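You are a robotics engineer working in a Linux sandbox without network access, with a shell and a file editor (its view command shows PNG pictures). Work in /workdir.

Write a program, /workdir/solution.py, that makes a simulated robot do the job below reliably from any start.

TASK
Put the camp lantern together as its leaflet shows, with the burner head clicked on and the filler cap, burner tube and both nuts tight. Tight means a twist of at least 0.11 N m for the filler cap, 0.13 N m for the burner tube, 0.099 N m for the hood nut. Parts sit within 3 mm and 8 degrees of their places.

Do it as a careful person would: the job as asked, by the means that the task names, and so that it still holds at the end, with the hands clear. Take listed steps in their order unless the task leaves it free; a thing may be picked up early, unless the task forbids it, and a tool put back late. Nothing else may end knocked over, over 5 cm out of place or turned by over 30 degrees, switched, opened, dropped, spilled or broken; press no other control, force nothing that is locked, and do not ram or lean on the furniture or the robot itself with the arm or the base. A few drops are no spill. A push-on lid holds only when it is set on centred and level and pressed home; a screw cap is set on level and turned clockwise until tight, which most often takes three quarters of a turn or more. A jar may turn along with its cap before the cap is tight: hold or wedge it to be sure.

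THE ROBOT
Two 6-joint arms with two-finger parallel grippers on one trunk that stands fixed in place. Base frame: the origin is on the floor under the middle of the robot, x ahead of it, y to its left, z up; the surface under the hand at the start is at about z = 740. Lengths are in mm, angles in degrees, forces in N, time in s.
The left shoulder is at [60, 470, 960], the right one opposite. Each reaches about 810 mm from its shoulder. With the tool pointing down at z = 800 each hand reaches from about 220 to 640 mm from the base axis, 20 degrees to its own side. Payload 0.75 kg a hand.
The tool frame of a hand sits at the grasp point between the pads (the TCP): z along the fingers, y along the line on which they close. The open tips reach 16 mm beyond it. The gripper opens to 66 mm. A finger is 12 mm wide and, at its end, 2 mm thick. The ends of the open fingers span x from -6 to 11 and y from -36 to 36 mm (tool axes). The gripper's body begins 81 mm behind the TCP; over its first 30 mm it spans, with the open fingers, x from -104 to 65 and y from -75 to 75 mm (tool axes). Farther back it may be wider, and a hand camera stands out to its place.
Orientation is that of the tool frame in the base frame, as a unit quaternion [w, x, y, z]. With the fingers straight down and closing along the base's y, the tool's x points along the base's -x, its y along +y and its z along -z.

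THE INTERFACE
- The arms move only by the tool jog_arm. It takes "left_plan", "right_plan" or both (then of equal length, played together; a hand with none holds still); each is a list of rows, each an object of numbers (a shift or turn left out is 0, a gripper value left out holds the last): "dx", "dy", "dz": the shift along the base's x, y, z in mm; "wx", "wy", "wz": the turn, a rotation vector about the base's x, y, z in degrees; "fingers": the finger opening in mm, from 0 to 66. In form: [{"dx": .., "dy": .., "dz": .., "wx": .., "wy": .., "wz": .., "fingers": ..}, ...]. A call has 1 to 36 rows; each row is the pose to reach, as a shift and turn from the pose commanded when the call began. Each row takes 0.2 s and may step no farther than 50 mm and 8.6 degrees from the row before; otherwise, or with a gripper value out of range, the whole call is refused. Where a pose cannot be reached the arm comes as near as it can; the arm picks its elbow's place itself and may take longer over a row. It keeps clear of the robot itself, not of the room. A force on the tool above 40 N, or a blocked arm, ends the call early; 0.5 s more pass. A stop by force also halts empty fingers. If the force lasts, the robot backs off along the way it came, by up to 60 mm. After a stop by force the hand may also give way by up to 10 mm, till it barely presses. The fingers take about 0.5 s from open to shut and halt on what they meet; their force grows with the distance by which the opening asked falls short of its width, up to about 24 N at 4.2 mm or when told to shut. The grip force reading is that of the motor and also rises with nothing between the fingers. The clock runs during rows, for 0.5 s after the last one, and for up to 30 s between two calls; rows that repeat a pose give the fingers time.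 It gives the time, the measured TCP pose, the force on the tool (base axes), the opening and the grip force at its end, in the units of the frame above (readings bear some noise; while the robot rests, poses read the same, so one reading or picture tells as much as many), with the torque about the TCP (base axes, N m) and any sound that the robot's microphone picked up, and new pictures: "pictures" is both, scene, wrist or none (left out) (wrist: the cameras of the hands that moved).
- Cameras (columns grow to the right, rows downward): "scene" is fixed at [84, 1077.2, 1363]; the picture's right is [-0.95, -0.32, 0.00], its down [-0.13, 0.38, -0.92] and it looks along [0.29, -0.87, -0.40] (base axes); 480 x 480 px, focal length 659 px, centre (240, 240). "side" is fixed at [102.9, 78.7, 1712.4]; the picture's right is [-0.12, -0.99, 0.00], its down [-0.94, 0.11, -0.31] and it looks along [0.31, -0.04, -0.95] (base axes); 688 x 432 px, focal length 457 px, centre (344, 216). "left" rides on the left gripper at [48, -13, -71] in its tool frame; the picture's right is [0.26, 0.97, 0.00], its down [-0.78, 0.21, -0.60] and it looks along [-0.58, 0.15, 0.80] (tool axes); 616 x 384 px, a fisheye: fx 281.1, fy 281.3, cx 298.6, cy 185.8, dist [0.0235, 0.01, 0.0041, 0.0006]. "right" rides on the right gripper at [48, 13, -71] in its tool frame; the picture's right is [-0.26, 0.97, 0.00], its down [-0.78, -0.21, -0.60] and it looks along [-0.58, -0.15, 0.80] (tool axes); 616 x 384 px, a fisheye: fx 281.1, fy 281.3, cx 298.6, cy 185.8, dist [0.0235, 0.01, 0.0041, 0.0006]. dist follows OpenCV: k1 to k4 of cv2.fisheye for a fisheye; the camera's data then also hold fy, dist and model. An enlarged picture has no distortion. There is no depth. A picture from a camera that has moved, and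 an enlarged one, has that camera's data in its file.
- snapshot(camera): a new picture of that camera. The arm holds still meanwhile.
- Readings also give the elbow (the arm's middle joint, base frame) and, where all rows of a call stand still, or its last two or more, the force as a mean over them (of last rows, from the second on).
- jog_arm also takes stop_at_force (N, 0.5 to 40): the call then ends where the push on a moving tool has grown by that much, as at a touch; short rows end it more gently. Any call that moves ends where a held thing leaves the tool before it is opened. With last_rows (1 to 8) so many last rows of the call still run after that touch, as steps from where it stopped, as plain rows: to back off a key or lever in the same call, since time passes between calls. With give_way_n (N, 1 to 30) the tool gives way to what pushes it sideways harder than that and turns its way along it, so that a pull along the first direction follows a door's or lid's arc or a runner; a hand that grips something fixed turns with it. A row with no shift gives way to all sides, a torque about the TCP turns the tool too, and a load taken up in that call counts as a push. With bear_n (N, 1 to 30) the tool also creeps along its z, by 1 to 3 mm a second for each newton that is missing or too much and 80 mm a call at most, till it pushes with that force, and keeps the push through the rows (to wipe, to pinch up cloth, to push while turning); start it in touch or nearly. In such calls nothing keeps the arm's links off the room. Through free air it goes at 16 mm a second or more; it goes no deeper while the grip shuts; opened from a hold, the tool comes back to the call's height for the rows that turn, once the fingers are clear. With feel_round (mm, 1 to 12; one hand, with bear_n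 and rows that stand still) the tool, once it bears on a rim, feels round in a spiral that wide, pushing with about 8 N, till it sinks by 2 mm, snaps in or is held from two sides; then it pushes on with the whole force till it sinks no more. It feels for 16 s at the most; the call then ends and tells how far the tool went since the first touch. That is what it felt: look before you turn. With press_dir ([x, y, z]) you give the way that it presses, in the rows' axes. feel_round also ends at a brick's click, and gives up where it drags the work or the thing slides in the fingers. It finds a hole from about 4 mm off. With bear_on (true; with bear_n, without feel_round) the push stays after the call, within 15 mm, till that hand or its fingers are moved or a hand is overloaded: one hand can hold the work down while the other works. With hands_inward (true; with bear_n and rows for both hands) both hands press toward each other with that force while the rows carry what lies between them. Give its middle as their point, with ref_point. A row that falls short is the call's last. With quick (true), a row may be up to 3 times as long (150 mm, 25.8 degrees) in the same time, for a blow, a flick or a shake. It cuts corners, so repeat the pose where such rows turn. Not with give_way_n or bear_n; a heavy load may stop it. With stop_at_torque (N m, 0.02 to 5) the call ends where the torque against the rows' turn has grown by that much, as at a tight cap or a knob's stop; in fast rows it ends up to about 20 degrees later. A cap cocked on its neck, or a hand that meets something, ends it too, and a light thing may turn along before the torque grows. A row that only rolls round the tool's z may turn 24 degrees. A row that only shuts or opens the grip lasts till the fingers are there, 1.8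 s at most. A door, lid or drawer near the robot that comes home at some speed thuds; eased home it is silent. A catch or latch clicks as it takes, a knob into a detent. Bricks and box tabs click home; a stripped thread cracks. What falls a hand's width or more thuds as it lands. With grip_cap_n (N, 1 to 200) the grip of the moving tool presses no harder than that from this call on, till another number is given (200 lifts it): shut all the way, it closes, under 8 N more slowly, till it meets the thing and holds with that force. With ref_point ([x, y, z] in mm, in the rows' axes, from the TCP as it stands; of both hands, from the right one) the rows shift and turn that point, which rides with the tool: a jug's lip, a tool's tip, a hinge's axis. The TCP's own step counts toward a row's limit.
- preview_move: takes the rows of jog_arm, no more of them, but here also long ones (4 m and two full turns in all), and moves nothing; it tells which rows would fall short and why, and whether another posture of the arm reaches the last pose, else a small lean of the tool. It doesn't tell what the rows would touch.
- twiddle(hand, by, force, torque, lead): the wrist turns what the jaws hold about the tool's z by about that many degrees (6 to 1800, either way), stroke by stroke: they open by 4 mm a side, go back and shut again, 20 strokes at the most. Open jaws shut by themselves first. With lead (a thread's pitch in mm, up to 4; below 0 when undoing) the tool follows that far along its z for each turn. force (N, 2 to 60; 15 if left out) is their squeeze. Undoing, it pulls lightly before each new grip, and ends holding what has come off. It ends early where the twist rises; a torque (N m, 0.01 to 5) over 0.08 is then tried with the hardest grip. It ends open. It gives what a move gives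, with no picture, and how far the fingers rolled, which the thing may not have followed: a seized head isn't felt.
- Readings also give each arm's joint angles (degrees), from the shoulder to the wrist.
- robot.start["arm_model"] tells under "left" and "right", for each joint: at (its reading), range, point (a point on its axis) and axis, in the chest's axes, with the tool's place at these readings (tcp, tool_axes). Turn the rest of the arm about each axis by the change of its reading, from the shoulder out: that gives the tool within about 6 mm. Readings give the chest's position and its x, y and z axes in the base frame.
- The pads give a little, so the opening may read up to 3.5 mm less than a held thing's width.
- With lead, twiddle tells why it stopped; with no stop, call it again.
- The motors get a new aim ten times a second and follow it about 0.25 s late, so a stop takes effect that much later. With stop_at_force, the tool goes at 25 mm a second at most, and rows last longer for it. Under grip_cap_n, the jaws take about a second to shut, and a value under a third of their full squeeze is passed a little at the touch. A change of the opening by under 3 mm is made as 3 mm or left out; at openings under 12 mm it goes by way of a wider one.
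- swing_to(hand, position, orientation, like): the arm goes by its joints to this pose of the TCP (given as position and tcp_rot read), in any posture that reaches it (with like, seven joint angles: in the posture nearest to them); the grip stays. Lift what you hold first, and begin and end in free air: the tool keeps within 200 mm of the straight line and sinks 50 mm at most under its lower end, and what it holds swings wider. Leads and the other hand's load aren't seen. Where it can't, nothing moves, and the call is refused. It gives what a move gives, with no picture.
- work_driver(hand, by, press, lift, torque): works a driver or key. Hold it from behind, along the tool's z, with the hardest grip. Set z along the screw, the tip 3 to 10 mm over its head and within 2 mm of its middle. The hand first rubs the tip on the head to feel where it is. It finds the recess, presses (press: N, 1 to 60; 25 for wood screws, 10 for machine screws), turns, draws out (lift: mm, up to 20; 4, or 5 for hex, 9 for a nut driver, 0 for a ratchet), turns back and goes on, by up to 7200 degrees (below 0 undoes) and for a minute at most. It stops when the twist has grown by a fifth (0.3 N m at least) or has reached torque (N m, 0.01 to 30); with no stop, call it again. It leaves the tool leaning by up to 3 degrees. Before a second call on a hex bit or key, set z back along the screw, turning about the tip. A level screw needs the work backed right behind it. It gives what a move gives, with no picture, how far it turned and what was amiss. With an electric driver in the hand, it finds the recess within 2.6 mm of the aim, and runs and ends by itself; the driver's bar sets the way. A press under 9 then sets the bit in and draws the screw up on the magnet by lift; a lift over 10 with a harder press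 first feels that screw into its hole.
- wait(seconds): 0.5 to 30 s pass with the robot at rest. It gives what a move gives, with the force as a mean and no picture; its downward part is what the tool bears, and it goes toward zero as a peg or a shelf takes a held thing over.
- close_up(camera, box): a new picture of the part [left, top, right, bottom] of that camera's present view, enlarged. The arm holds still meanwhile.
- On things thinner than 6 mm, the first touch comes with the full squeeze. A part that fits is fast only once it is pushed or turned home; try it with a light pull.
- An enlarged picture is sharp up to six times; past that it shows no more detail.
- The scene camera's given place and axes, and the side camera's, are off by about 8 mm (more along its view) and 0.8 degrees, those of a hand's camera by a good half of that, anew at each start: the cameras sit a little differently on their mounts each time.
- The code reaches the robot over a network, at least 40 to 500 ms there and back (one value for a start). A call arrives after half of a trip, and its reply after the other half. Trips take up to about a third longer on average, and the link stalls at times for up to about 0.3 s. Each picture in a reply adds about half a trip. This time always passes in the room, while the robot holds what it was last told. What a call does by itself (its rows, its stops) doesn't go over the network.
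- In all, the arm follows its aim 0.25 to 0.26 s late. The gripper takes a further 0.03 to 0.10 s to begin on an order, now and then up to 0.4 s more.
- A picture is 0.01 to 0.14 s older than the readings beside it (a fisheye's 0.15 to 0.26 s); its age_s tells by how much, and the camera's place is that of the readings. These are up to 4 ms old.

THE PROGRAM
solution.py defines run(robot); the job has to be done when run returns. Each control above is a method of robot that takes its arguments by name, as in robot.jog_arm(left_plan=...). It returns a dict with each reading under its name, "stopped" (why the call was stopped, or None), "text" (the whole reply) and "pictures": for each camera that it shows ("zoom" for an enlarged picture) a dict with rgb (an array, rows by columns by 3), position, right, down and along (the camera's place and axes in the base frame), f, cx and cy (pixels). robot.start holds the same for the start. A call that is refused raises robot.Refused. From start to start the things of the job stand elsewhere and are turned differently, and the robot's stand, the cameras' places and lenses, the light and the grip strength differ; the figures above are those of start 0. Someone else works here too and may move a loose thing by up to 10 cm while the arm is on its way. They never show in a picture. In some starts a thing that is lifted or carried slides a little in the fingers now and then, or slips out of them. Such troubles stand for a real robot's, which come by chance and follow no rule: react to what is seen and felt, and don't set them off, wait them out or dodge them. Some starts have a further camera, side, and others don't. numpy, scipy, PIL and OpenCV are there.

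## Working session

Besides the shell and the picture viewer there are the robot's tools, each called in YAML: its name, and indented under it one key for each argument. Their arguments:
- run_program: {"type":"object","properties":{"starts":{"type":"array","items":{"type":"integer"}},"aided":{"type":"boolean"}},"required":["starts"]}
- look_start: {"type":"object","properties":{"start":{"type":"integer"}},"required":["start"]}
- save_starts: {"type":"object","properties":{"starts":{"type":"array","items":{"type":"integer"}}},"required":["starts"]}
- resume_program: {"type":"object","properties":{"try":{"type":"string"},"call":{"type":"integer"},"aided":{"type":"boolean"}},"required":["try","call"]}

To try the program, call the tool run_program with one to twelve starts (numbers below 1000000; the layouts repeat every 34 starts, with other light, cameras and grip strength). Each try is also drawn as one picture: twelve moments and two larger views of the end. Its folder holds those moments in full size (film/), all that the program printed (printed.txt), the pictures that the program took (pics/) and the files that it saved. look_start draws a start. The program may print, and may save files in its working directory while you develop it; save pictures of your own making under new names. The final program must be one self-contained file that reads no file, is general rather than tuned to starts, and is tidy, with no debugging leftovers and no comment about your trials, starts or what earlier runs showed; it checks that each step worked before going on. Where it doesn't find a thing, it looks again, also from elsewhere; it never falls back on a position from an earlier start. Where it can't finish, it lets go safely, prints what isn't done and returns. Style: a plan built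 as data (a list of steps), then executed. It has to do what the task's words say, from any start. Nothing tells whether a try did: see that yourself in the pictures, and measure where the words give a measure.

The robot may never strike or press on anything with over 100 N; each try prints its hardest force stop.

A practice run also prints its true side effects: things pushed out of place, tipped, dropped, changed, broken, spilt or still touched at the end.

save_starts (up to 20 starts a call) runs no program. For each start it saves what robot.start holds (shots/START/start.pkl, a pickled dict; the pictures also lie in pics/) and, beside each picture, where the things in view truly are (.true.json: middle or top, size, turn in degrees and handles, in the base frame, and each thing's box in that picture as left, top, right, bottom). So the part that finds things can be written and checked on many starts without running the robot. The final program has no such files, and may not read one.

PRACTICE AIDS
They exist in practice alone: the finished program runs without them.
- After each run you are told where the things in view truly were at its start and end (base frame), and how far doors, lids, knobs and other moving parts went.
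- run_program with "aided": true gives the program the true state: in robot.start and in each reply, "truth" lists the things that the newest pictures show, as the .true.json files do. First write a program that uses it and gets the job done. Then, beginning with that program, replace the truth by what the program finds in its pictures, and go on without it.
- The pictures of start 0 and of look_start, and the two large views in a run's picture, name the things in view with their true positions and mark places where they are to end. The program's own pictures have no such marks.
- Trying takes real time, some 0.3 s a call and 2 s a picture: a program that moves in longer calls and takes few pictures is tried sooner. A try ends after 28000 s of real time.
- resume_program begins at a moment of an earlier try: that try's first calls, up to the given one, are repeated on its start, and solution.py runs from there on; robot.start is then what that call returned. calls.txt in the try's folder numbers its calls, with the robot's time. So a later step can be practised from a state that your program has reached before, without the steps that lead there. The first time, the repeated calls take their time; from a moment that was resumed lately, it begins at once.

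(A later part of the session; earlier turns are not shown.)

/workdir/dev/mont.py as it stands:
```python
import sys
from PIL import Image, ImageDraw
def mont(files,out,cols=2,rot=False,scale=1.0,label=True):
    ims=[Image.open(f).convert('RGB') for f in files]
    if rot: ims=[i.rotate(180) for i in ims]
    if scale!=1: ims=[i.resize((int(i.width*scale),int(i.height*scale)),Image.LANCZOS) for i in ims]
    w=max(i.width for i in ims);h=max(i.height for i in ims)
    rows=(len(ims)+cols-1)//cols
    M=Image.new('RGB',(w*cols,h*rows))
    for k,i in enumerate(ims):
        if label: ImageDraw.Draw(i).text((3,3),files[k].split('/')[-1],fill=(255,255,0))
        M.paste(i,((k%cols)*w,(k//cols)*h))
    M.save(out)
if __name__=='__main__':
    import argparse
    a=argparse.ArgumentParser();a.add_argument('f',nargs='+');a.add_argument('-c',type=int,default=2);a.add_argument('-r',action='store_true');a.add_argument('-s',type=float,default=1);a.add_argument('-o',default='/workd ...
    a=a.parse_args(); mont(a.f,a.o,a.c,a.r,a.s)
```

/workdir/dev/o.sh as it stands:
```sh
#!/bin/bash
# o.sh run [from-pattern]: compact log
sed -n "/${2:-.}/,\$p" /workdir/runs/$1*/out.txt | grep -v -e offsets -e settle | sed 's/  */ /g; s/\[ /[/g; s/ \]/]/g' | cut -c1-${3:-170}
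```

```bash
cd /workdir; dev/o.sh 030 . 170 | grep -v grip
```

```text
[136 354s] look tank share 0.73 n 824 at [291.19 37.84 739.81] -26.1 step [0.22 -0.13 -0.19 -0.03 0.04 -1.15]
[142 363s] shut foot [1.8 -41.78 58.55] tilt [-0.51 -0.67] yaw -39.8 F [1.4 -2.1 0.8] T [-0.02 -0.03 -0.02] gap 22.8 lag [-0.05 1.07 -0.1 0.09 0.16 -0.03]
[143 369s] turned 99.40634650866745 torque -0.023538396290171043
[143 369s] ["left joints allow a turn about the tool's z of: [70.0, -270.0]"] None
[143 369s] end foot [-2.9 -40.73 58.26] tilt [0.34 -0.17] yaw -139.5 F [-2.5 3.9 -1.] T [0.21 -0.06 0.02] gap 22.9 lag [0.12 0.57 0.78 -0.16 -1.71 0.56]
[144 369s] TRUTH [('er cap', [278.0, 8.0, 800.0], -96.0), ('n tank', [290.0, 48.0, 789.0], -116.0)]
[149 378s] look tank share 0.71 n 865 at [291.64 41.41 739.96] -29.4 step [0.43 3.34 -0.04 -0.03 0.01 -3.19]
[151 382s] shut foot [0.97 -41.43 59.1] tilt [-0.88 -0.62] yaw -39.8 F [4.1 -11.6 0.1] T [0.18 0.07 0.05] gap 22.9 lag [-0.01 -1.01 -0.1 0.23 0.35 -0.13]
[152 386s] turned 99.56352448177849 torque -0.021576570936685625
[152 386s] ["left joints allow a turn about the tool's z of: [70.0, -280.0]"] None
[152 386s] end foot [-3.61 -39.38 59.64] tilt [-0.45 0.03] yaw -139.7 F [-3.1 6.4 -0.6] T [-0.36 -0.08 0.02] gap 22.9 lag [0.15 -1.01 0. -0.26 -0.82 0.31]
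[153 386s] TRUTH [('er cap', [276.0, 14.0, 801.0], 164.0), ('n tank', [291.0, 53.0, 790.0], -120.0)]
[158 394s] look tank share 0.70 n 845 at [292.31 44.41 740.1] -31.9 step [0.67 2.99 0.1 -0. 0.01 -2.39]
[162 401s] shut foot [1.15 -41.76 56.67] tilt [-1.27 -0.81] yaw -39.9 F [4.6 -8.9 -0.7] T [0.28 0.01 -0.02] gap 22.9 lag [-0.09 -1.04 0.04 0.12 0.16 0.07]
[163 403s] stopped jog_arm stopped in row 5 (left hand): the torque grew by the amount asked; the commanded pose is now the measured one
[163 403s] turned 24.901013071983186 torque 0.17019273142687968
[163 403s] ["left joints allow a turn about the tool's z of: [140.0, -200.0]", 'stopped in row 5 (left hand): the torque grew by the amount asked; the commanded pose is n
[165 406s] at 29.2 lag 1.67 torque -0.16 [-1.8 4.9 0.2]
[166 406s] TRUTH [('er cap', [275.0, 17.0, 800.0], 136.0), ('n tank', [295.0, 53.0, 789.0], -128.0)]
[168 408s] at 34.9 lag 2.00 torque -0.24 [1.7 -2. 2.1]
[169 408s] TRUTH [('er cap', [275.0, 17.0, 800.0], 130.0), ('n tank', [295.0, 53.0, 789.0], -128.0)]
[171 410s] at 40.8 lag 2.15 torque -0.17 [-0.5 2.1 1.]
[172 410s] TRUTH [('er cap', [275.0, 17.0, 800.0], 125.0), ('n tank', [297.0, 52.0, 789.0], -131.0)]
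[174 413s] at 46.7 lag 2.23 torque -0.22 [-1.4 2.3 0.3]
[175 413s] TRUTH [('er cap', [275.0, 17.0, 800.0], 120.0), ('n tank', [300.0, 50.0, 789.0], -136.0)]
[177 416s] at 52.6 lag 2.31 torque -0.24 [-1.3 1.8 0.4]
[178 416s] TRUTH [('er cap', [275.0, 17.0, 800.0], 115.0), ('n tank', [303.0, 48.0, 789.0], -141.0)]
[180 418s] at 58.9 lag 2.03 torque -0.19 [0.4 -1.1 0.6]
[181 418s] TRUTH [('er cap', [276.0, 17.0, 800.0], 110.0), ('n tank', [306.0, 45.0, 789.0], -146.0)]
[183 421s] at 64.9 lag 1.99 torque -0.22 [0.1 -1.7 0.4]
[184 421s] TRUTH [('er cap', [276.0, 17.0, 800.0], 105.0), ('n tank', [309.0, 43.0, 789.0], -151.0)]
[186 423s] at 70.4 lag 2.47 torque -0.27 [2. -3.4 1.6]
[187 423s] TRUTH [('er cap', [277.0, 17.0, 800.0], 101.0), ('n tank', [311.0, 40.0, 789.0], -156.0)]
[189 426s] at 76.8 lag 2.12 torque -0.23 [1.6 -2.7 2.1]
[190 426s] TRUTH [('er cap', [277.0, 17.0, 800.0], 97.0), ('n tank', [312.0, 38.0, 789.0], -159.0)]
[192 428s] at 82.8 lag 2.09 torque -0.19 [-1.3 3.4 1.]
[193 428s] TRUTH [('er cap', [277.0, 17.0, 800.0], 97.0), ('n tank', [312.0, 38.0, 789.0], -159.0)]
[195 431s] at 88.4 lag 2.49 torque -0.25 [2. -3. 2.]
[196 431s] TRUTH [('er cap', [277.0, 17.0, 800.0], 97.0), ('n tank', [313.0, 38.0, 789.0], -160.0)]
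[198 434s] at 94.9 lag 2.04 torque -0.14 [-2.1 3.1 0.8]
[199 434s] TRUTH [('er cap', [277.0, 17.0, 800.0], 91.0), ('n tank', [315.0, 34.0, 789.0], -165.0)]
[201 436s] at 100.8 lag 2.07 torque -0.12 [-1.5 3.4 0.1]
[202 436s] TRUTH [('er cap', [278.0, 17.0, 800.0], 86.0), ('n tank', [317.0, 31.0, 789.0], -170.0)]
[202 436s] end foot [-2.19 -40.26 56.77] tilt [-1.06 0.37] yaw -140.9 F [-1.5 3.4 0.1] T [-0.07 -0.1 0.12] gap 22.7 lag [0.04 0.07 -0.13 -0.6 -0.05 2.07]
[203 436s] TRUTH [('er cap', [278.0, 17.0, 800.0], 86.0), ('n tank', [317.0, 31.0, 789.0], -170.0)]
[208 445s] look tank share 0.24 n 925 at [299.91 42.05 739.95] -42.6 step [7.62 -2.41 -0.05 0.02 -0. -10.71]
[214 454s] shut foot [1.38 -40.01 60.08] tilt [-0.34 -0.74] yaw -40.0 F [-0.8 -0.3 -2.7] T [-0.28 0.07 -0.05] gap 22.8 lag [-0.06 -0.94 -0.26 -0.06 -0.25 -0.3]
[216 456s] at 4.8 lag 0.89 torque -0.16 [2.8 -5.5 0.4]
[217 456s] TRUTH [('er cap', [277.0, 17.0, 800.0], 82.0), ('n tank', [317.0, 28.0, 789.0], -174.0)]
[219 459s] at 10.8 lag 0.88 torque -0.15 [0.1 -0.1 0.]
[220 459s] TRUTH [('er cap', [277.0, 19.0, 800.0], 76.0), ('n tank', [318.0, 26.0, 789.0], -180.0)]
[222 461s] at 17.0 lag 0.66 torque -0.16 [1.4 -0.8 0.3]
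[223 461s] TRUTH [('er cap', [278.0, 19.0, 800.0], 70.0), ('n tank', [319.0, 21.0, 789.0], 174.0)]
[225 464s] at 22.6 lag 1.10 torque -0.16 [1.7 -1.5 0.2]
[226 464s] TRUTH [('er cap', [278.0, 19.0, 800.0], 65.0), ('n tank', [320.0, 18.0, 789.0], 169.0)]
[228 466s] at 28.8 lag 0.85 torque -0.15 [2.2 -2. -0.5]
[229 466s] TRUTH [('er cap', [279.0, 19.0, 801.0], 60.0), ('n tank', [320.0, 14.0, 790.0], 164.0)]
[231 469s] at 34.9 lag 0.77 torque -0.07 [-1.3 2.7 -0.3]
[232 469s] TRUTH [('er cap', [279.0, 20.0, 801.0], 56.0), ('n tank', [320.0, 13.0, 790.0], 160.0)]
[234 471s] at 41.3 lag 0.37 torque -0.05 [1. 0.3 -0.5]
[235 471s] TRUTH [('er cap', [279.0, 20.0, 801.0], 51.0), ('n tank', [319.0, 8.0, 790.0], 155.0)]
[237 474s] at 47.0 lag 0.73 torque -0.13 [-1.6 6.3 -6.2]
[238 474s] TRUTH [('er cap', [280.0, 20.0, 802.0], 46.0), ('n tank', [318.0, 5.0, 790.0], 149.0)]
[240 476s] at 52.7 lag 1.00 torque -0.12 [1.8 -2.3 -5.3]
[241 476s] TRUTH [('er cap', [281.0, 19.0, 802.0], 40.0), ('n tank', [318.0, 0.0, 790.0], 144.0)]
[243 479s] at 59.3 lag 0.38 torque -0.05 [-2. 7. -6.7]
[244 479s] TRUTH [('er cap', [281.0, 19.0, 802.0], 34.0), ('n tank', [315.0, -3.0, 791.0], 138.0)]
[246 481s] at 64.9 lag 0.84 torque -0.13 [0.7 3.1 -6.]
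[247 481s] TRUTH [('er cap', [282.0, 18.0, 802.0], 29.0), ('n tank', [314.0, -7.0, 791.0], 132.0)]
[249 484s] at 71.1 lag 0.63 torque -0.10 [-0.6 2.8 -6.7]
[250 484s] TRUTH [('er cap', [282.0, 18.0, 803.0], 23.0), ('n tank', [312.0, -11.0, 791.0], 127.0)]
[252 486s] at 77.2 lag 0.50 torque -0.11 [-0.6 1.4 -6.2]
[253 486s] TRUTH [('er cap', [282.0, 18.0, 803.0], 17.0), ('n tank', [309.0, -14.0, 791.0], 120.0)]
[255 489s] at 83.1 lag 0.61 torque -0.06 [-0.8 1.6 -6.2]
[256 489s] TRUTH [('er cap', [283.0, 17.0, 803.0], 11.0), ('n tank', [306.0, -17.0, 791.0], 115.0)]
[258 491s] at 88.9 lag 0.80 torque -0.06 [-0.6 3.1 -6.7]
[259 491s] TRUTH [('er cap', [283.0, 17.0, 803.0], 5.0), ('n tank', [303.0, -19.0, 791.0], 109.0)]
[261 494s] at 94.4 lag 1.33 torque -0.16 [3.3 -4.9 -4.8]
[262 494s] TRUTH [('er cap', [284.0, 17.0, 803.0], 0.0), ('n tank', [300.0, -21.0, 791.0], 103.0)]
[264 496s] at 100.8 lag 0.87 torque -0.09 [2. -2. -6.1]
[265 496s] TRUTH [('er cap', [284.0, 17.0, 803.0], -7.0), ('n tank', [296.0, -23.0, 791.0], 97.0)]
[265 496s] end foot [2.41 -38.08 64.02] tilt [-0.9 0.38] yaw -141.0 F [2. -2. -6.1] T [0.16 0.01 0.09] gap 22.7 lag [-0.16 -0.73 0.18 -0.82 -0.85 0.87]
[266 496s] TRUTH [('er cap', [284.0, 17.0, 803.0], -7.0), ('n tank', [296.0, -23.0, 791.0], 97.0)]
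```

```bash
cd /workdir; for r in 024 025 026; do echo == $r; sed -n '/^def run(robot)/,$p' runs/$r*/solution.py; done; dev/o.sh 025 'CHECKPOINT over' 150 | head -50
```

```text
== 024
def run(robot):
    robot=Rec(robot); job=Bench(robot); hand=job.left
    T=pointing((290,0,830),-45,0,0)
    job.travel(hand,pose((0,0,60))@T)
    hand.line(T,8)
    hand.line(pose((0,0,-10))@T,4); hand.read(robot.wait(seconds=4))
    for j,st in((0,.03),(4,.08),(1,.04)):
      for jig in (1.3,3):
        for sg in (1,-1) if j!=1 else (1,):
            out=[];q0=hand.q.copy();a=hand.aim.copy();a[1]=hand.q[1]+(.3 if j!=1 else 1.22)
            for k in range(12):
                a=a.copy();a[j]+=sg*st*(1+(k<3));b=a.copy();b[5]-=jig
                hand.send([b,a]); out.append((hand.q-q0)[j]/st)
            log('joint',j,'jig',jig,np.round(out,1),'others',hand.q-q0)
== 025
def run(robot):
    robot=Rec(robot); job=Bench(robot); sc=job.scene; part=PARTS['cap']
    try:
        job.survey(); job.slide_tank(); save(job,'slid')
        hand,grip=best_grip(job.scene,job.hands,'cap')
        job.take(hand,'cap',grip)
        seat=job.line_up(hand,'cap'); save(job,'over')
        def tool(h,off=(0,0)): return sc.at('tank')@pose((*off,h-seat[2,3]))@seat@inv(hand.held)
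        for off in [(0,0),(0,0),(1,0),(0,-1),(-2,0),(0,2)]:
            log('=====',off)
            hand.line(tool(part.entry+14,off),4); job.look(hand,'tank',5); job.see_load(hand)
            hand.line(tool(part.entry+4,off),3); state(job,hand,'over')
            foot=hand.held[:3,3]
            def go(z,d=(0,0)):
                p=hand.steer(foot,apply(sc.at('tank'),(*(np.add(off,d)+part.seat[:2]),z))); p=apply(inv(sc.at('tank')),p)
                log('   z %.1f'%z,np.add(off,d),'->',p-(*part.seat[:2],0),'F',hand.force,'lag',(hand.aim-hand.q)[1].round(2)); return p[2]
            for z in (3,2,1,0,-1,-2,-3.5,-5): h=go(part.entry+z)
            for d in SEARCH:
                if h<part.entry-3.2: break
                for _ in range(2): h=go(part.entry-5.5,d)
            rel(job,hand)
    except Exception: log(_tb.format_exc()); print(_tb.format_exc()[-300:])
== 026
def run(robot):
    robot=Rec(robot); job=restore(Bench,robot,BLOB); hand=job.left; sc=job.scene; part=PARTS['cap']
    try:
        foot=hand.held[:3,3]
        def go(z,d=(0,0)):
            hand.steer(foot,apply(sc.at('tank'),(*(np.add(d,part.seat[:2])),z))); p=apply(inv(sc.at('tank'))@hand.tool,foot)
            log('   z %.1f'%z,'->',p-(*part.seat[:2],0),'F',hand.force,'lag',(hand.aim-hand.q)[1].round(2)); return p[2]
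        for z in (64,63,62,61,60,59,58,57,55,53,52,52): h=go(z)
        rel(job,hand); save(job,'on')
        def roll(a,**k):
            n=int(abs(a)/7)+1; d=np.array([0,0,0,0,0,a])
            return hand.send([hand.aim+d*t/n for t in range(1,n+1)],**k)
        first=True
        for k in range(9):
            for j in range(2 if first else 4):
                ok=roll(25,stop_at_torque=0.2); state(job,hand,'turn')
                if not ok: break
            if not ok: break
            first=False
            hand.grip(32); roll(-100); hand.grip(0)
        rel(job,hand); save(job,'tight')
    except Exception: log(_tb.format_exc()); print(_tb.format_exc()[-300:])
[118 156s] CHECKPOINT over
[118 156s] ===== (0, 0)
[121 159s] look tank share 0.66 n 680 at [289.32 32.55 740.11] -20.1 step [0.09 0.2 0.11 -0.01 -0.02 0.01]
[123 161s] look held cap share 0.81 n 285 at [275.29 -6.22 816.2] -90.0 step 
[123 161s] held cap [-1.07 0.17 13.92] [-0.21 -1.12 -57.29]
[124 163s] over foot [-0.39 -42.72 66.94] tilt [0.19 0.13] yaw -70.0 F [0.7 -1.4 2.7] T [0.11 0.06 0.] gap 22.9 lag [0.1 1.22 0.28 -0.14 -0.14 0.08]
[125 164s] z 65.1 [0 0] -> [-1.3 0.24 65.05] F [0. -0.1 1.9] lag 1.46
[126 165s] z 64.1 [0 0] -> [-0.22 0.29 64.43] F [0.8 -1.5 1.7] lag 1.21
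[127 167s] z 63.1 [0 0] -> [-0.06 0.45 63.93] F [-1.5 2.4 2.2] lag 1.32
[128 168s] z 62.1 [0 0] -> [0.59 -0.12 61.92] F [-0.4 2.4 1.3] lag 1.19
[129 169s] z 61.1 [0 0] -> [1.03 -0.53 61.6] F [-0.3 1.4 1.7] lag 1.33
[130 170s] z 60.1 [0 0] -> [-0.57 0.83 60.44] F [-2.4 5.8 2.3] lag 1.26
[131 172s] z 58.6 [0 0] -> [0.24 0.47 59.83] F [-0.8 2. 1.9] lag 1.29
[132 173s] z 57.1 [0 0] -> [0.69 -0.3 58.21] F [-0.6 0.2 2.1] lag 1.4
[134 174s] SIGHT foot [0.63 -40.97 57.76] tilt [0.19 0.16] shares 0.68 0.85 tank moved [-0.08 -0.21 0.28 -0. -0.05 -0.04] slip [0.08 0.06 -0.13]
[134 174s] ===== (0, 0)
[137 178s] look tank share 0.66 n 700 at [289.52 32.49 740.05] -20.1 step [0.24 -0.11 0.05 0.01 -0.01 -0.02]
[139 180s] look held cap share 0.82 n 283 at [275.49 -6.82 818.09] -90.1 step 
[139 180s] held cap [-1.04 0.19 13.93] [-0.2 -0.98 -57.29]
[140 182s] over foot [1.08 -41.78 67.72] tilt [-0.3 0.24] yaw -70.2 F [1.6 -2.4 3.5] T [0.13 0.08 -0.03] gap 22.9 lag [-0.1 1.22 0.28 0.14 -0.14 -0.08
[141 183s] z 65.1 [0 0] -> [-0.55 0.33 64.94] F [0.6 -0.7 2.2] lag 1.29
[142 184s] z 64.1 [0 0] -> [-1.09 1.04 62.13] F [-1. 2.1 1.3] lag 0.99
[143 186s] z 63.1 [0 0] -> [-0.8 0.46 61.71] F [-1.2 3. 0.9] lag 1.24
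[144 187s] z 62.1 [0 0] -> [-0.27 -0. 60.49] F [-1.4 2. 2.2] lag 1.08
[145 188s] z 61.1 [0 0] -> [-0.01 -0.39 60.09] F [-1. 1.8 0.8] lag 1.22
[146 189s] z 60.1 [0 0] -> [-0.01 -0.08 59.69] F [-1.6 3. 1.1] lag 1.25
[147 190s] z 58.6 [0 0] -> [-0.16 0.03 59.39] F [1.3 0.9 1.9] lag 1.24
[148 192s] z 57.1 [0 0] -> [0.04 -0.17 57.88] F [0.9 -0.4 3.] lag 1.39
[150 193s] SIGHT foot [0.37 -41.23 57.3] tilt [-0.16 -0.2] shares 0.65 0.84 tank moved [-0.34 -0.01 0.28 -0.02 -0.08 -0.12] slip [-0.11 0.01 -0.2]
[150 193s] ===== (1, 0)
[153 197s] look tank share 0.67 n 693 at [289.41 32.79 740.] -20.2 step [-0.12 0.29 0. 0. -0.01 -0.14]
[155 198s] look held cap share 0.82 n 284 at [274.57 -6.85 817.44] -90.3 step 
[155 198s] held cap [-0.96 0.29 13.89] [-0.26 -0.83 -57.29]
[156 201s] over foot [3.13 -41.95 68.68] tilt [-0.07 0.35] yaw -70.1 F [1.1 -2.5 2.7] T [0.13 0.06 0.03] gap 22.9 lag [0.1 1.22 0.28 0.14 -0.14 0.03]
[157 202s] z 65.1 [1 0] -> [0.14 1.58 63.43] F [-0.8 1.3 1.4] lag 1.22
[158 203s] z 64.1 [1 0] -> [-0.19 0.54 61.39] F [-0.6 3.2 1.7] lag 1.07
[159 204s] z 63.1 [1 0] -> [0.37 0.02 60.97] F [-0.3 -0.4 2.2] lag 1.25
[160 206s] z 62.1 [1 0] -> [1.18 0.43 60.77] F [-1.4 0. 2.] lag 1.17
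[161 207s] z 61.1 [1 0] -> [0.85 0.65 60.08] F [-1. 2.3 2.2] lag 1.17
[162 208s] z 60.1 [1 0] -> [0.8 0.52 59.88] F [-0.3 1.7 2.9] lag 1.21
[163 209s] z 58.6 [1 0] -> [0.84 0.11 59.58] F [-2.9 7.1 3.3] lag 1.27
[164 210s] z 57.1 [1 0] -> [0.87 -0.2 57.37] F [-0.2 0.9 1.8] lag 1.25
[166 212s] SIGHT foot [0.71 -41.28 57.07] tilt [0.29 -0.05] shares 0.66 0.86 tank moved [0.08 -0.09 0.11 -0.02 -0.06 -0.01] slip [-0.12 0.03 -0.1]
[166 212s] ===== (0, -1)
[169 215s] look tank share 0.67 n 695 at [289.42 32.64 740.13] -20.2 step [0.01 -0.16 0.13 0.01 -0. 0.07]
[171 217s] look held cap share 0.82 n 283 at [275.26 -9.14 818.3] -90.3 step 
[171 217s] held cap [-1.28 0.28 13.77] [-0.1 -0.79 -57.29]
[172 220s] over foot [-1.01 -42.26 66.73] tilt [0.17 -0.02] yaw -70.0 F [0.4 -2.7 2.6] T [0.15 0.09 0.01] gap 22.9 lag [-0.02 1.22 0.28 0.14 -0.14 -0.
[173 221s] z 65.1 [0 -1] -> [-1.27 -0.13 64.25] F [-1.1 1.1 2.1] lag 1.12
[174 222s] z 64.1 [0 -1] -> [-1.1 0.62 60.64] F [-3.2 6.2 1.9] lag 0.9
```

```bash
cd /workdir; ls runs/025*/ | head -40; ls runs/025*/pics | head -50
```

```text
calls.txt
ck_over.pkl
ck_slid.pkl
film
film.png
out.txt
pics
printed.txt
replies.txt
solution.py
v0011_tank.jpg
v0013_block.jpg
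v0015_hood.jpg
v0017_frame.jpg
v0019_collar.jpg
v0021_mantle.jpg
v0023_globe.jpg
v0034_block.jpg
v0036_block.jpg
v0041_block.jpg
v0046_tank.jpg
v0049_tank.jpg
v0062_tank.jpg
v0066_tank.jpg
v0076_tank.jpg
v0080_block.jpg
v0082_cap.jpg
v0085_block.jpg
v0087_cap.jpg
v0100_held_cap.jpg
v0104_tank.jpg
v0106_held_cap.jpg
v0109_tank.jpg
v0121_tank.jpg
v0123_held_cap.jpg
v0134_rel.jpg
v0137_tank.jpg
v0139_held_cap.jpg
v0150_rel.jpg
v0153_tank.jpg
000_left.json
000_left.png
000_right.json
000_right.png
000_scene.json
000_scene.png
000_side.json
000_side.png
004_zoom.json
004_zoom.png
008_zoom.json
008_zoom.png
010_left.json
010_left.png
013_zoom.json
013_zoom.png
015_zoom.json
015_zoom.png
018_zoom.json
018_zoom.png
020_zoom.json
020_zoom.png
022_zoom.json
022_zoom.png
025_zoom.json
025_zoom.png
027_zoom.json
027_zoom.png
032_zoom.json
032_zoom.png
036_zoom.json
036_zoom.png
038_right.json
038_right.png
040_zoom.json
040_zoom.png
043_zoom.json
043_zoom.png
047_left.json
047_left.png
049_zoom.json
049_zoom.png
055_zoom.json
055_zoom.png
059_zoom.json
059_zoom.png
075_zoom.json
075_zoom.png
080_zoom.json
080_zoom.png
```

```bash
cd /workdir; python3 - <<'E'
import sys; sys.path.insert(0,'dev')
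from PIL import Image
import glob
from mont import mont
f=sorted(glob.glob('runs/025*/pics/*_zoom.png'))
print([x[-12:-9] for x in f])
mont([x for x in f if x[-12:-9] in('080','085')],'dev/m.png',2,True,1.3)
E
```

```text
['004', '008', '013', '015', '018', '020', '022', '025', '027', '032', '036', '040', '043', '049', '055', '059', '075', '080', '093', '098', '100', '104', '106', '121', '126', '129', '132', '146', '148', '160', '164', '166', '178', '182', '184', '196', '199', '201', '213', '217', '219', '233', '236', '238', '268']
```

View /workdir/dev/m.png

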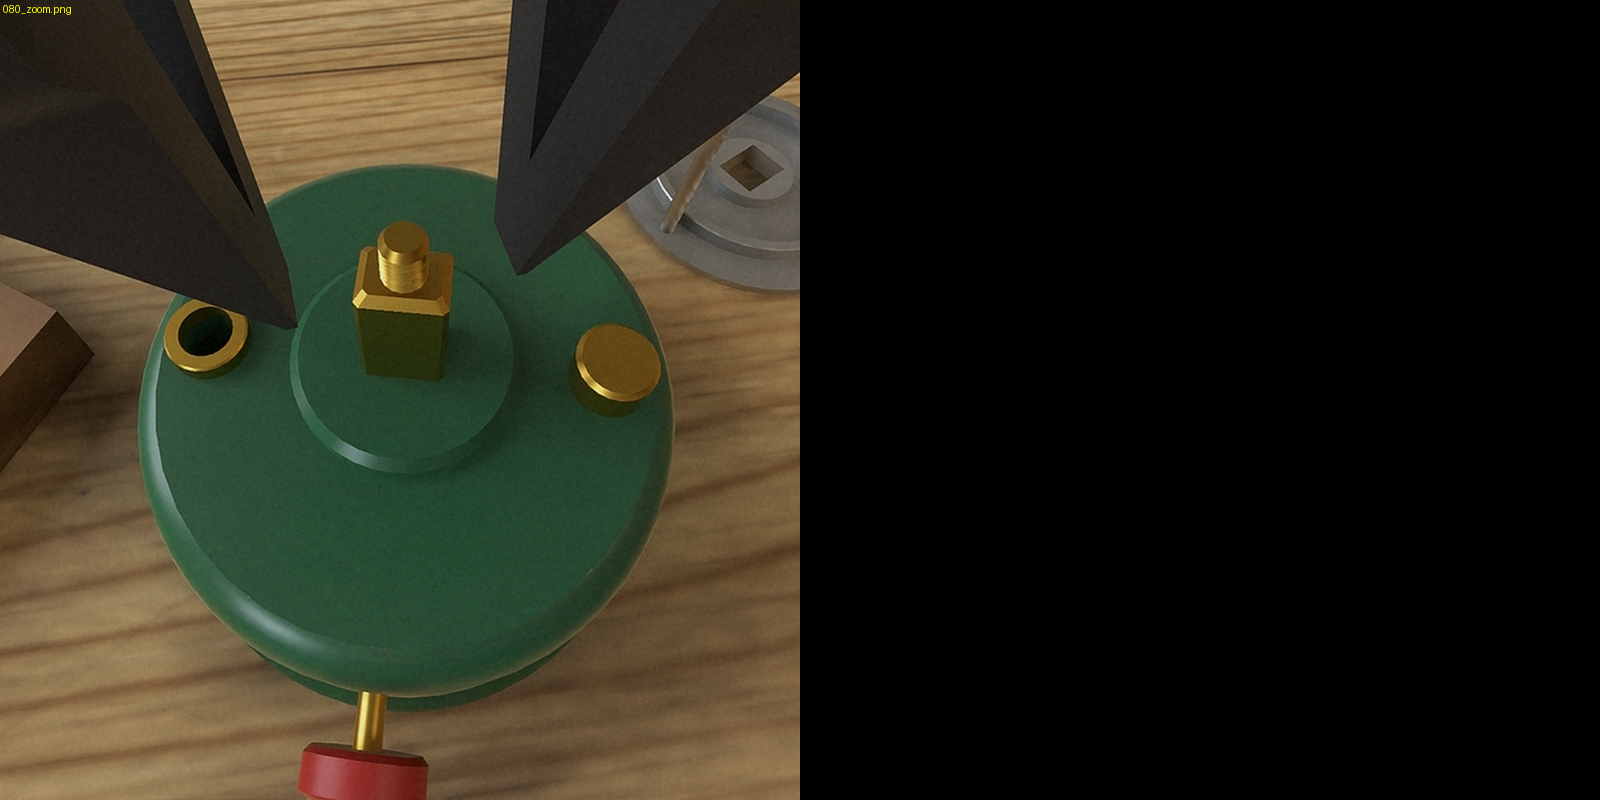

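```bash
cd /workdir; python3 dev/mont.py runs/025*/pics/093_zoom.png runs/025*/pics/100_zoom.png -r
```

```text
(no output)
```

View /workdir/dev/m.png

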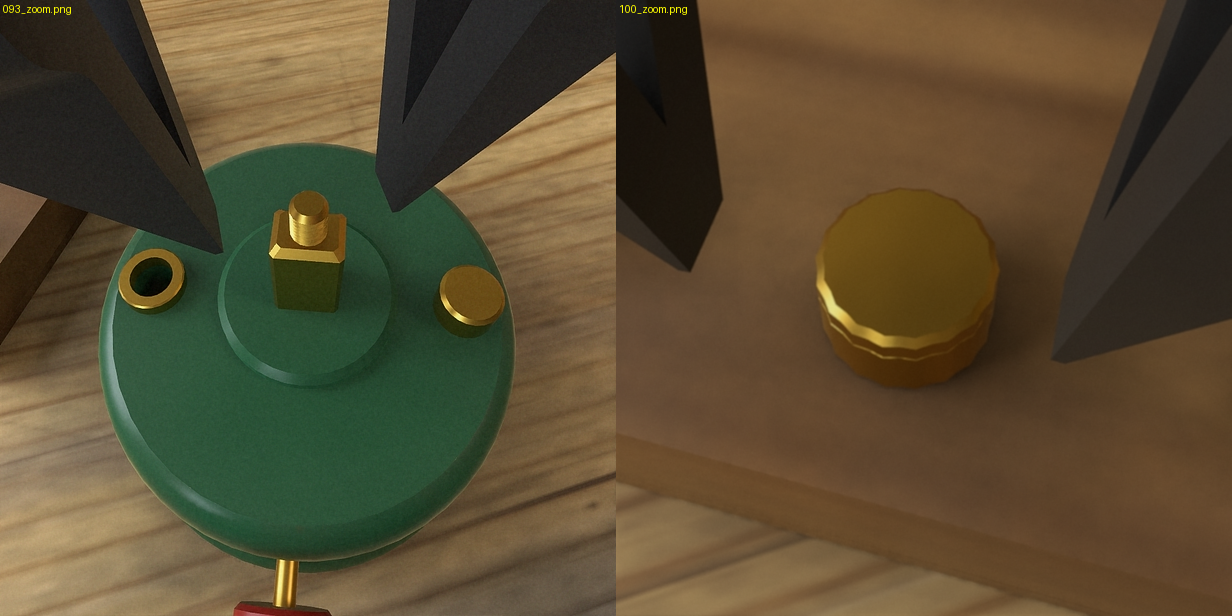

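```bash
cd /workdir; python3 dev/mont.py runs/025*/pics/098_zoom.png runs/025*/pics/104_zoom.png -r
```

```text
(no output)
```

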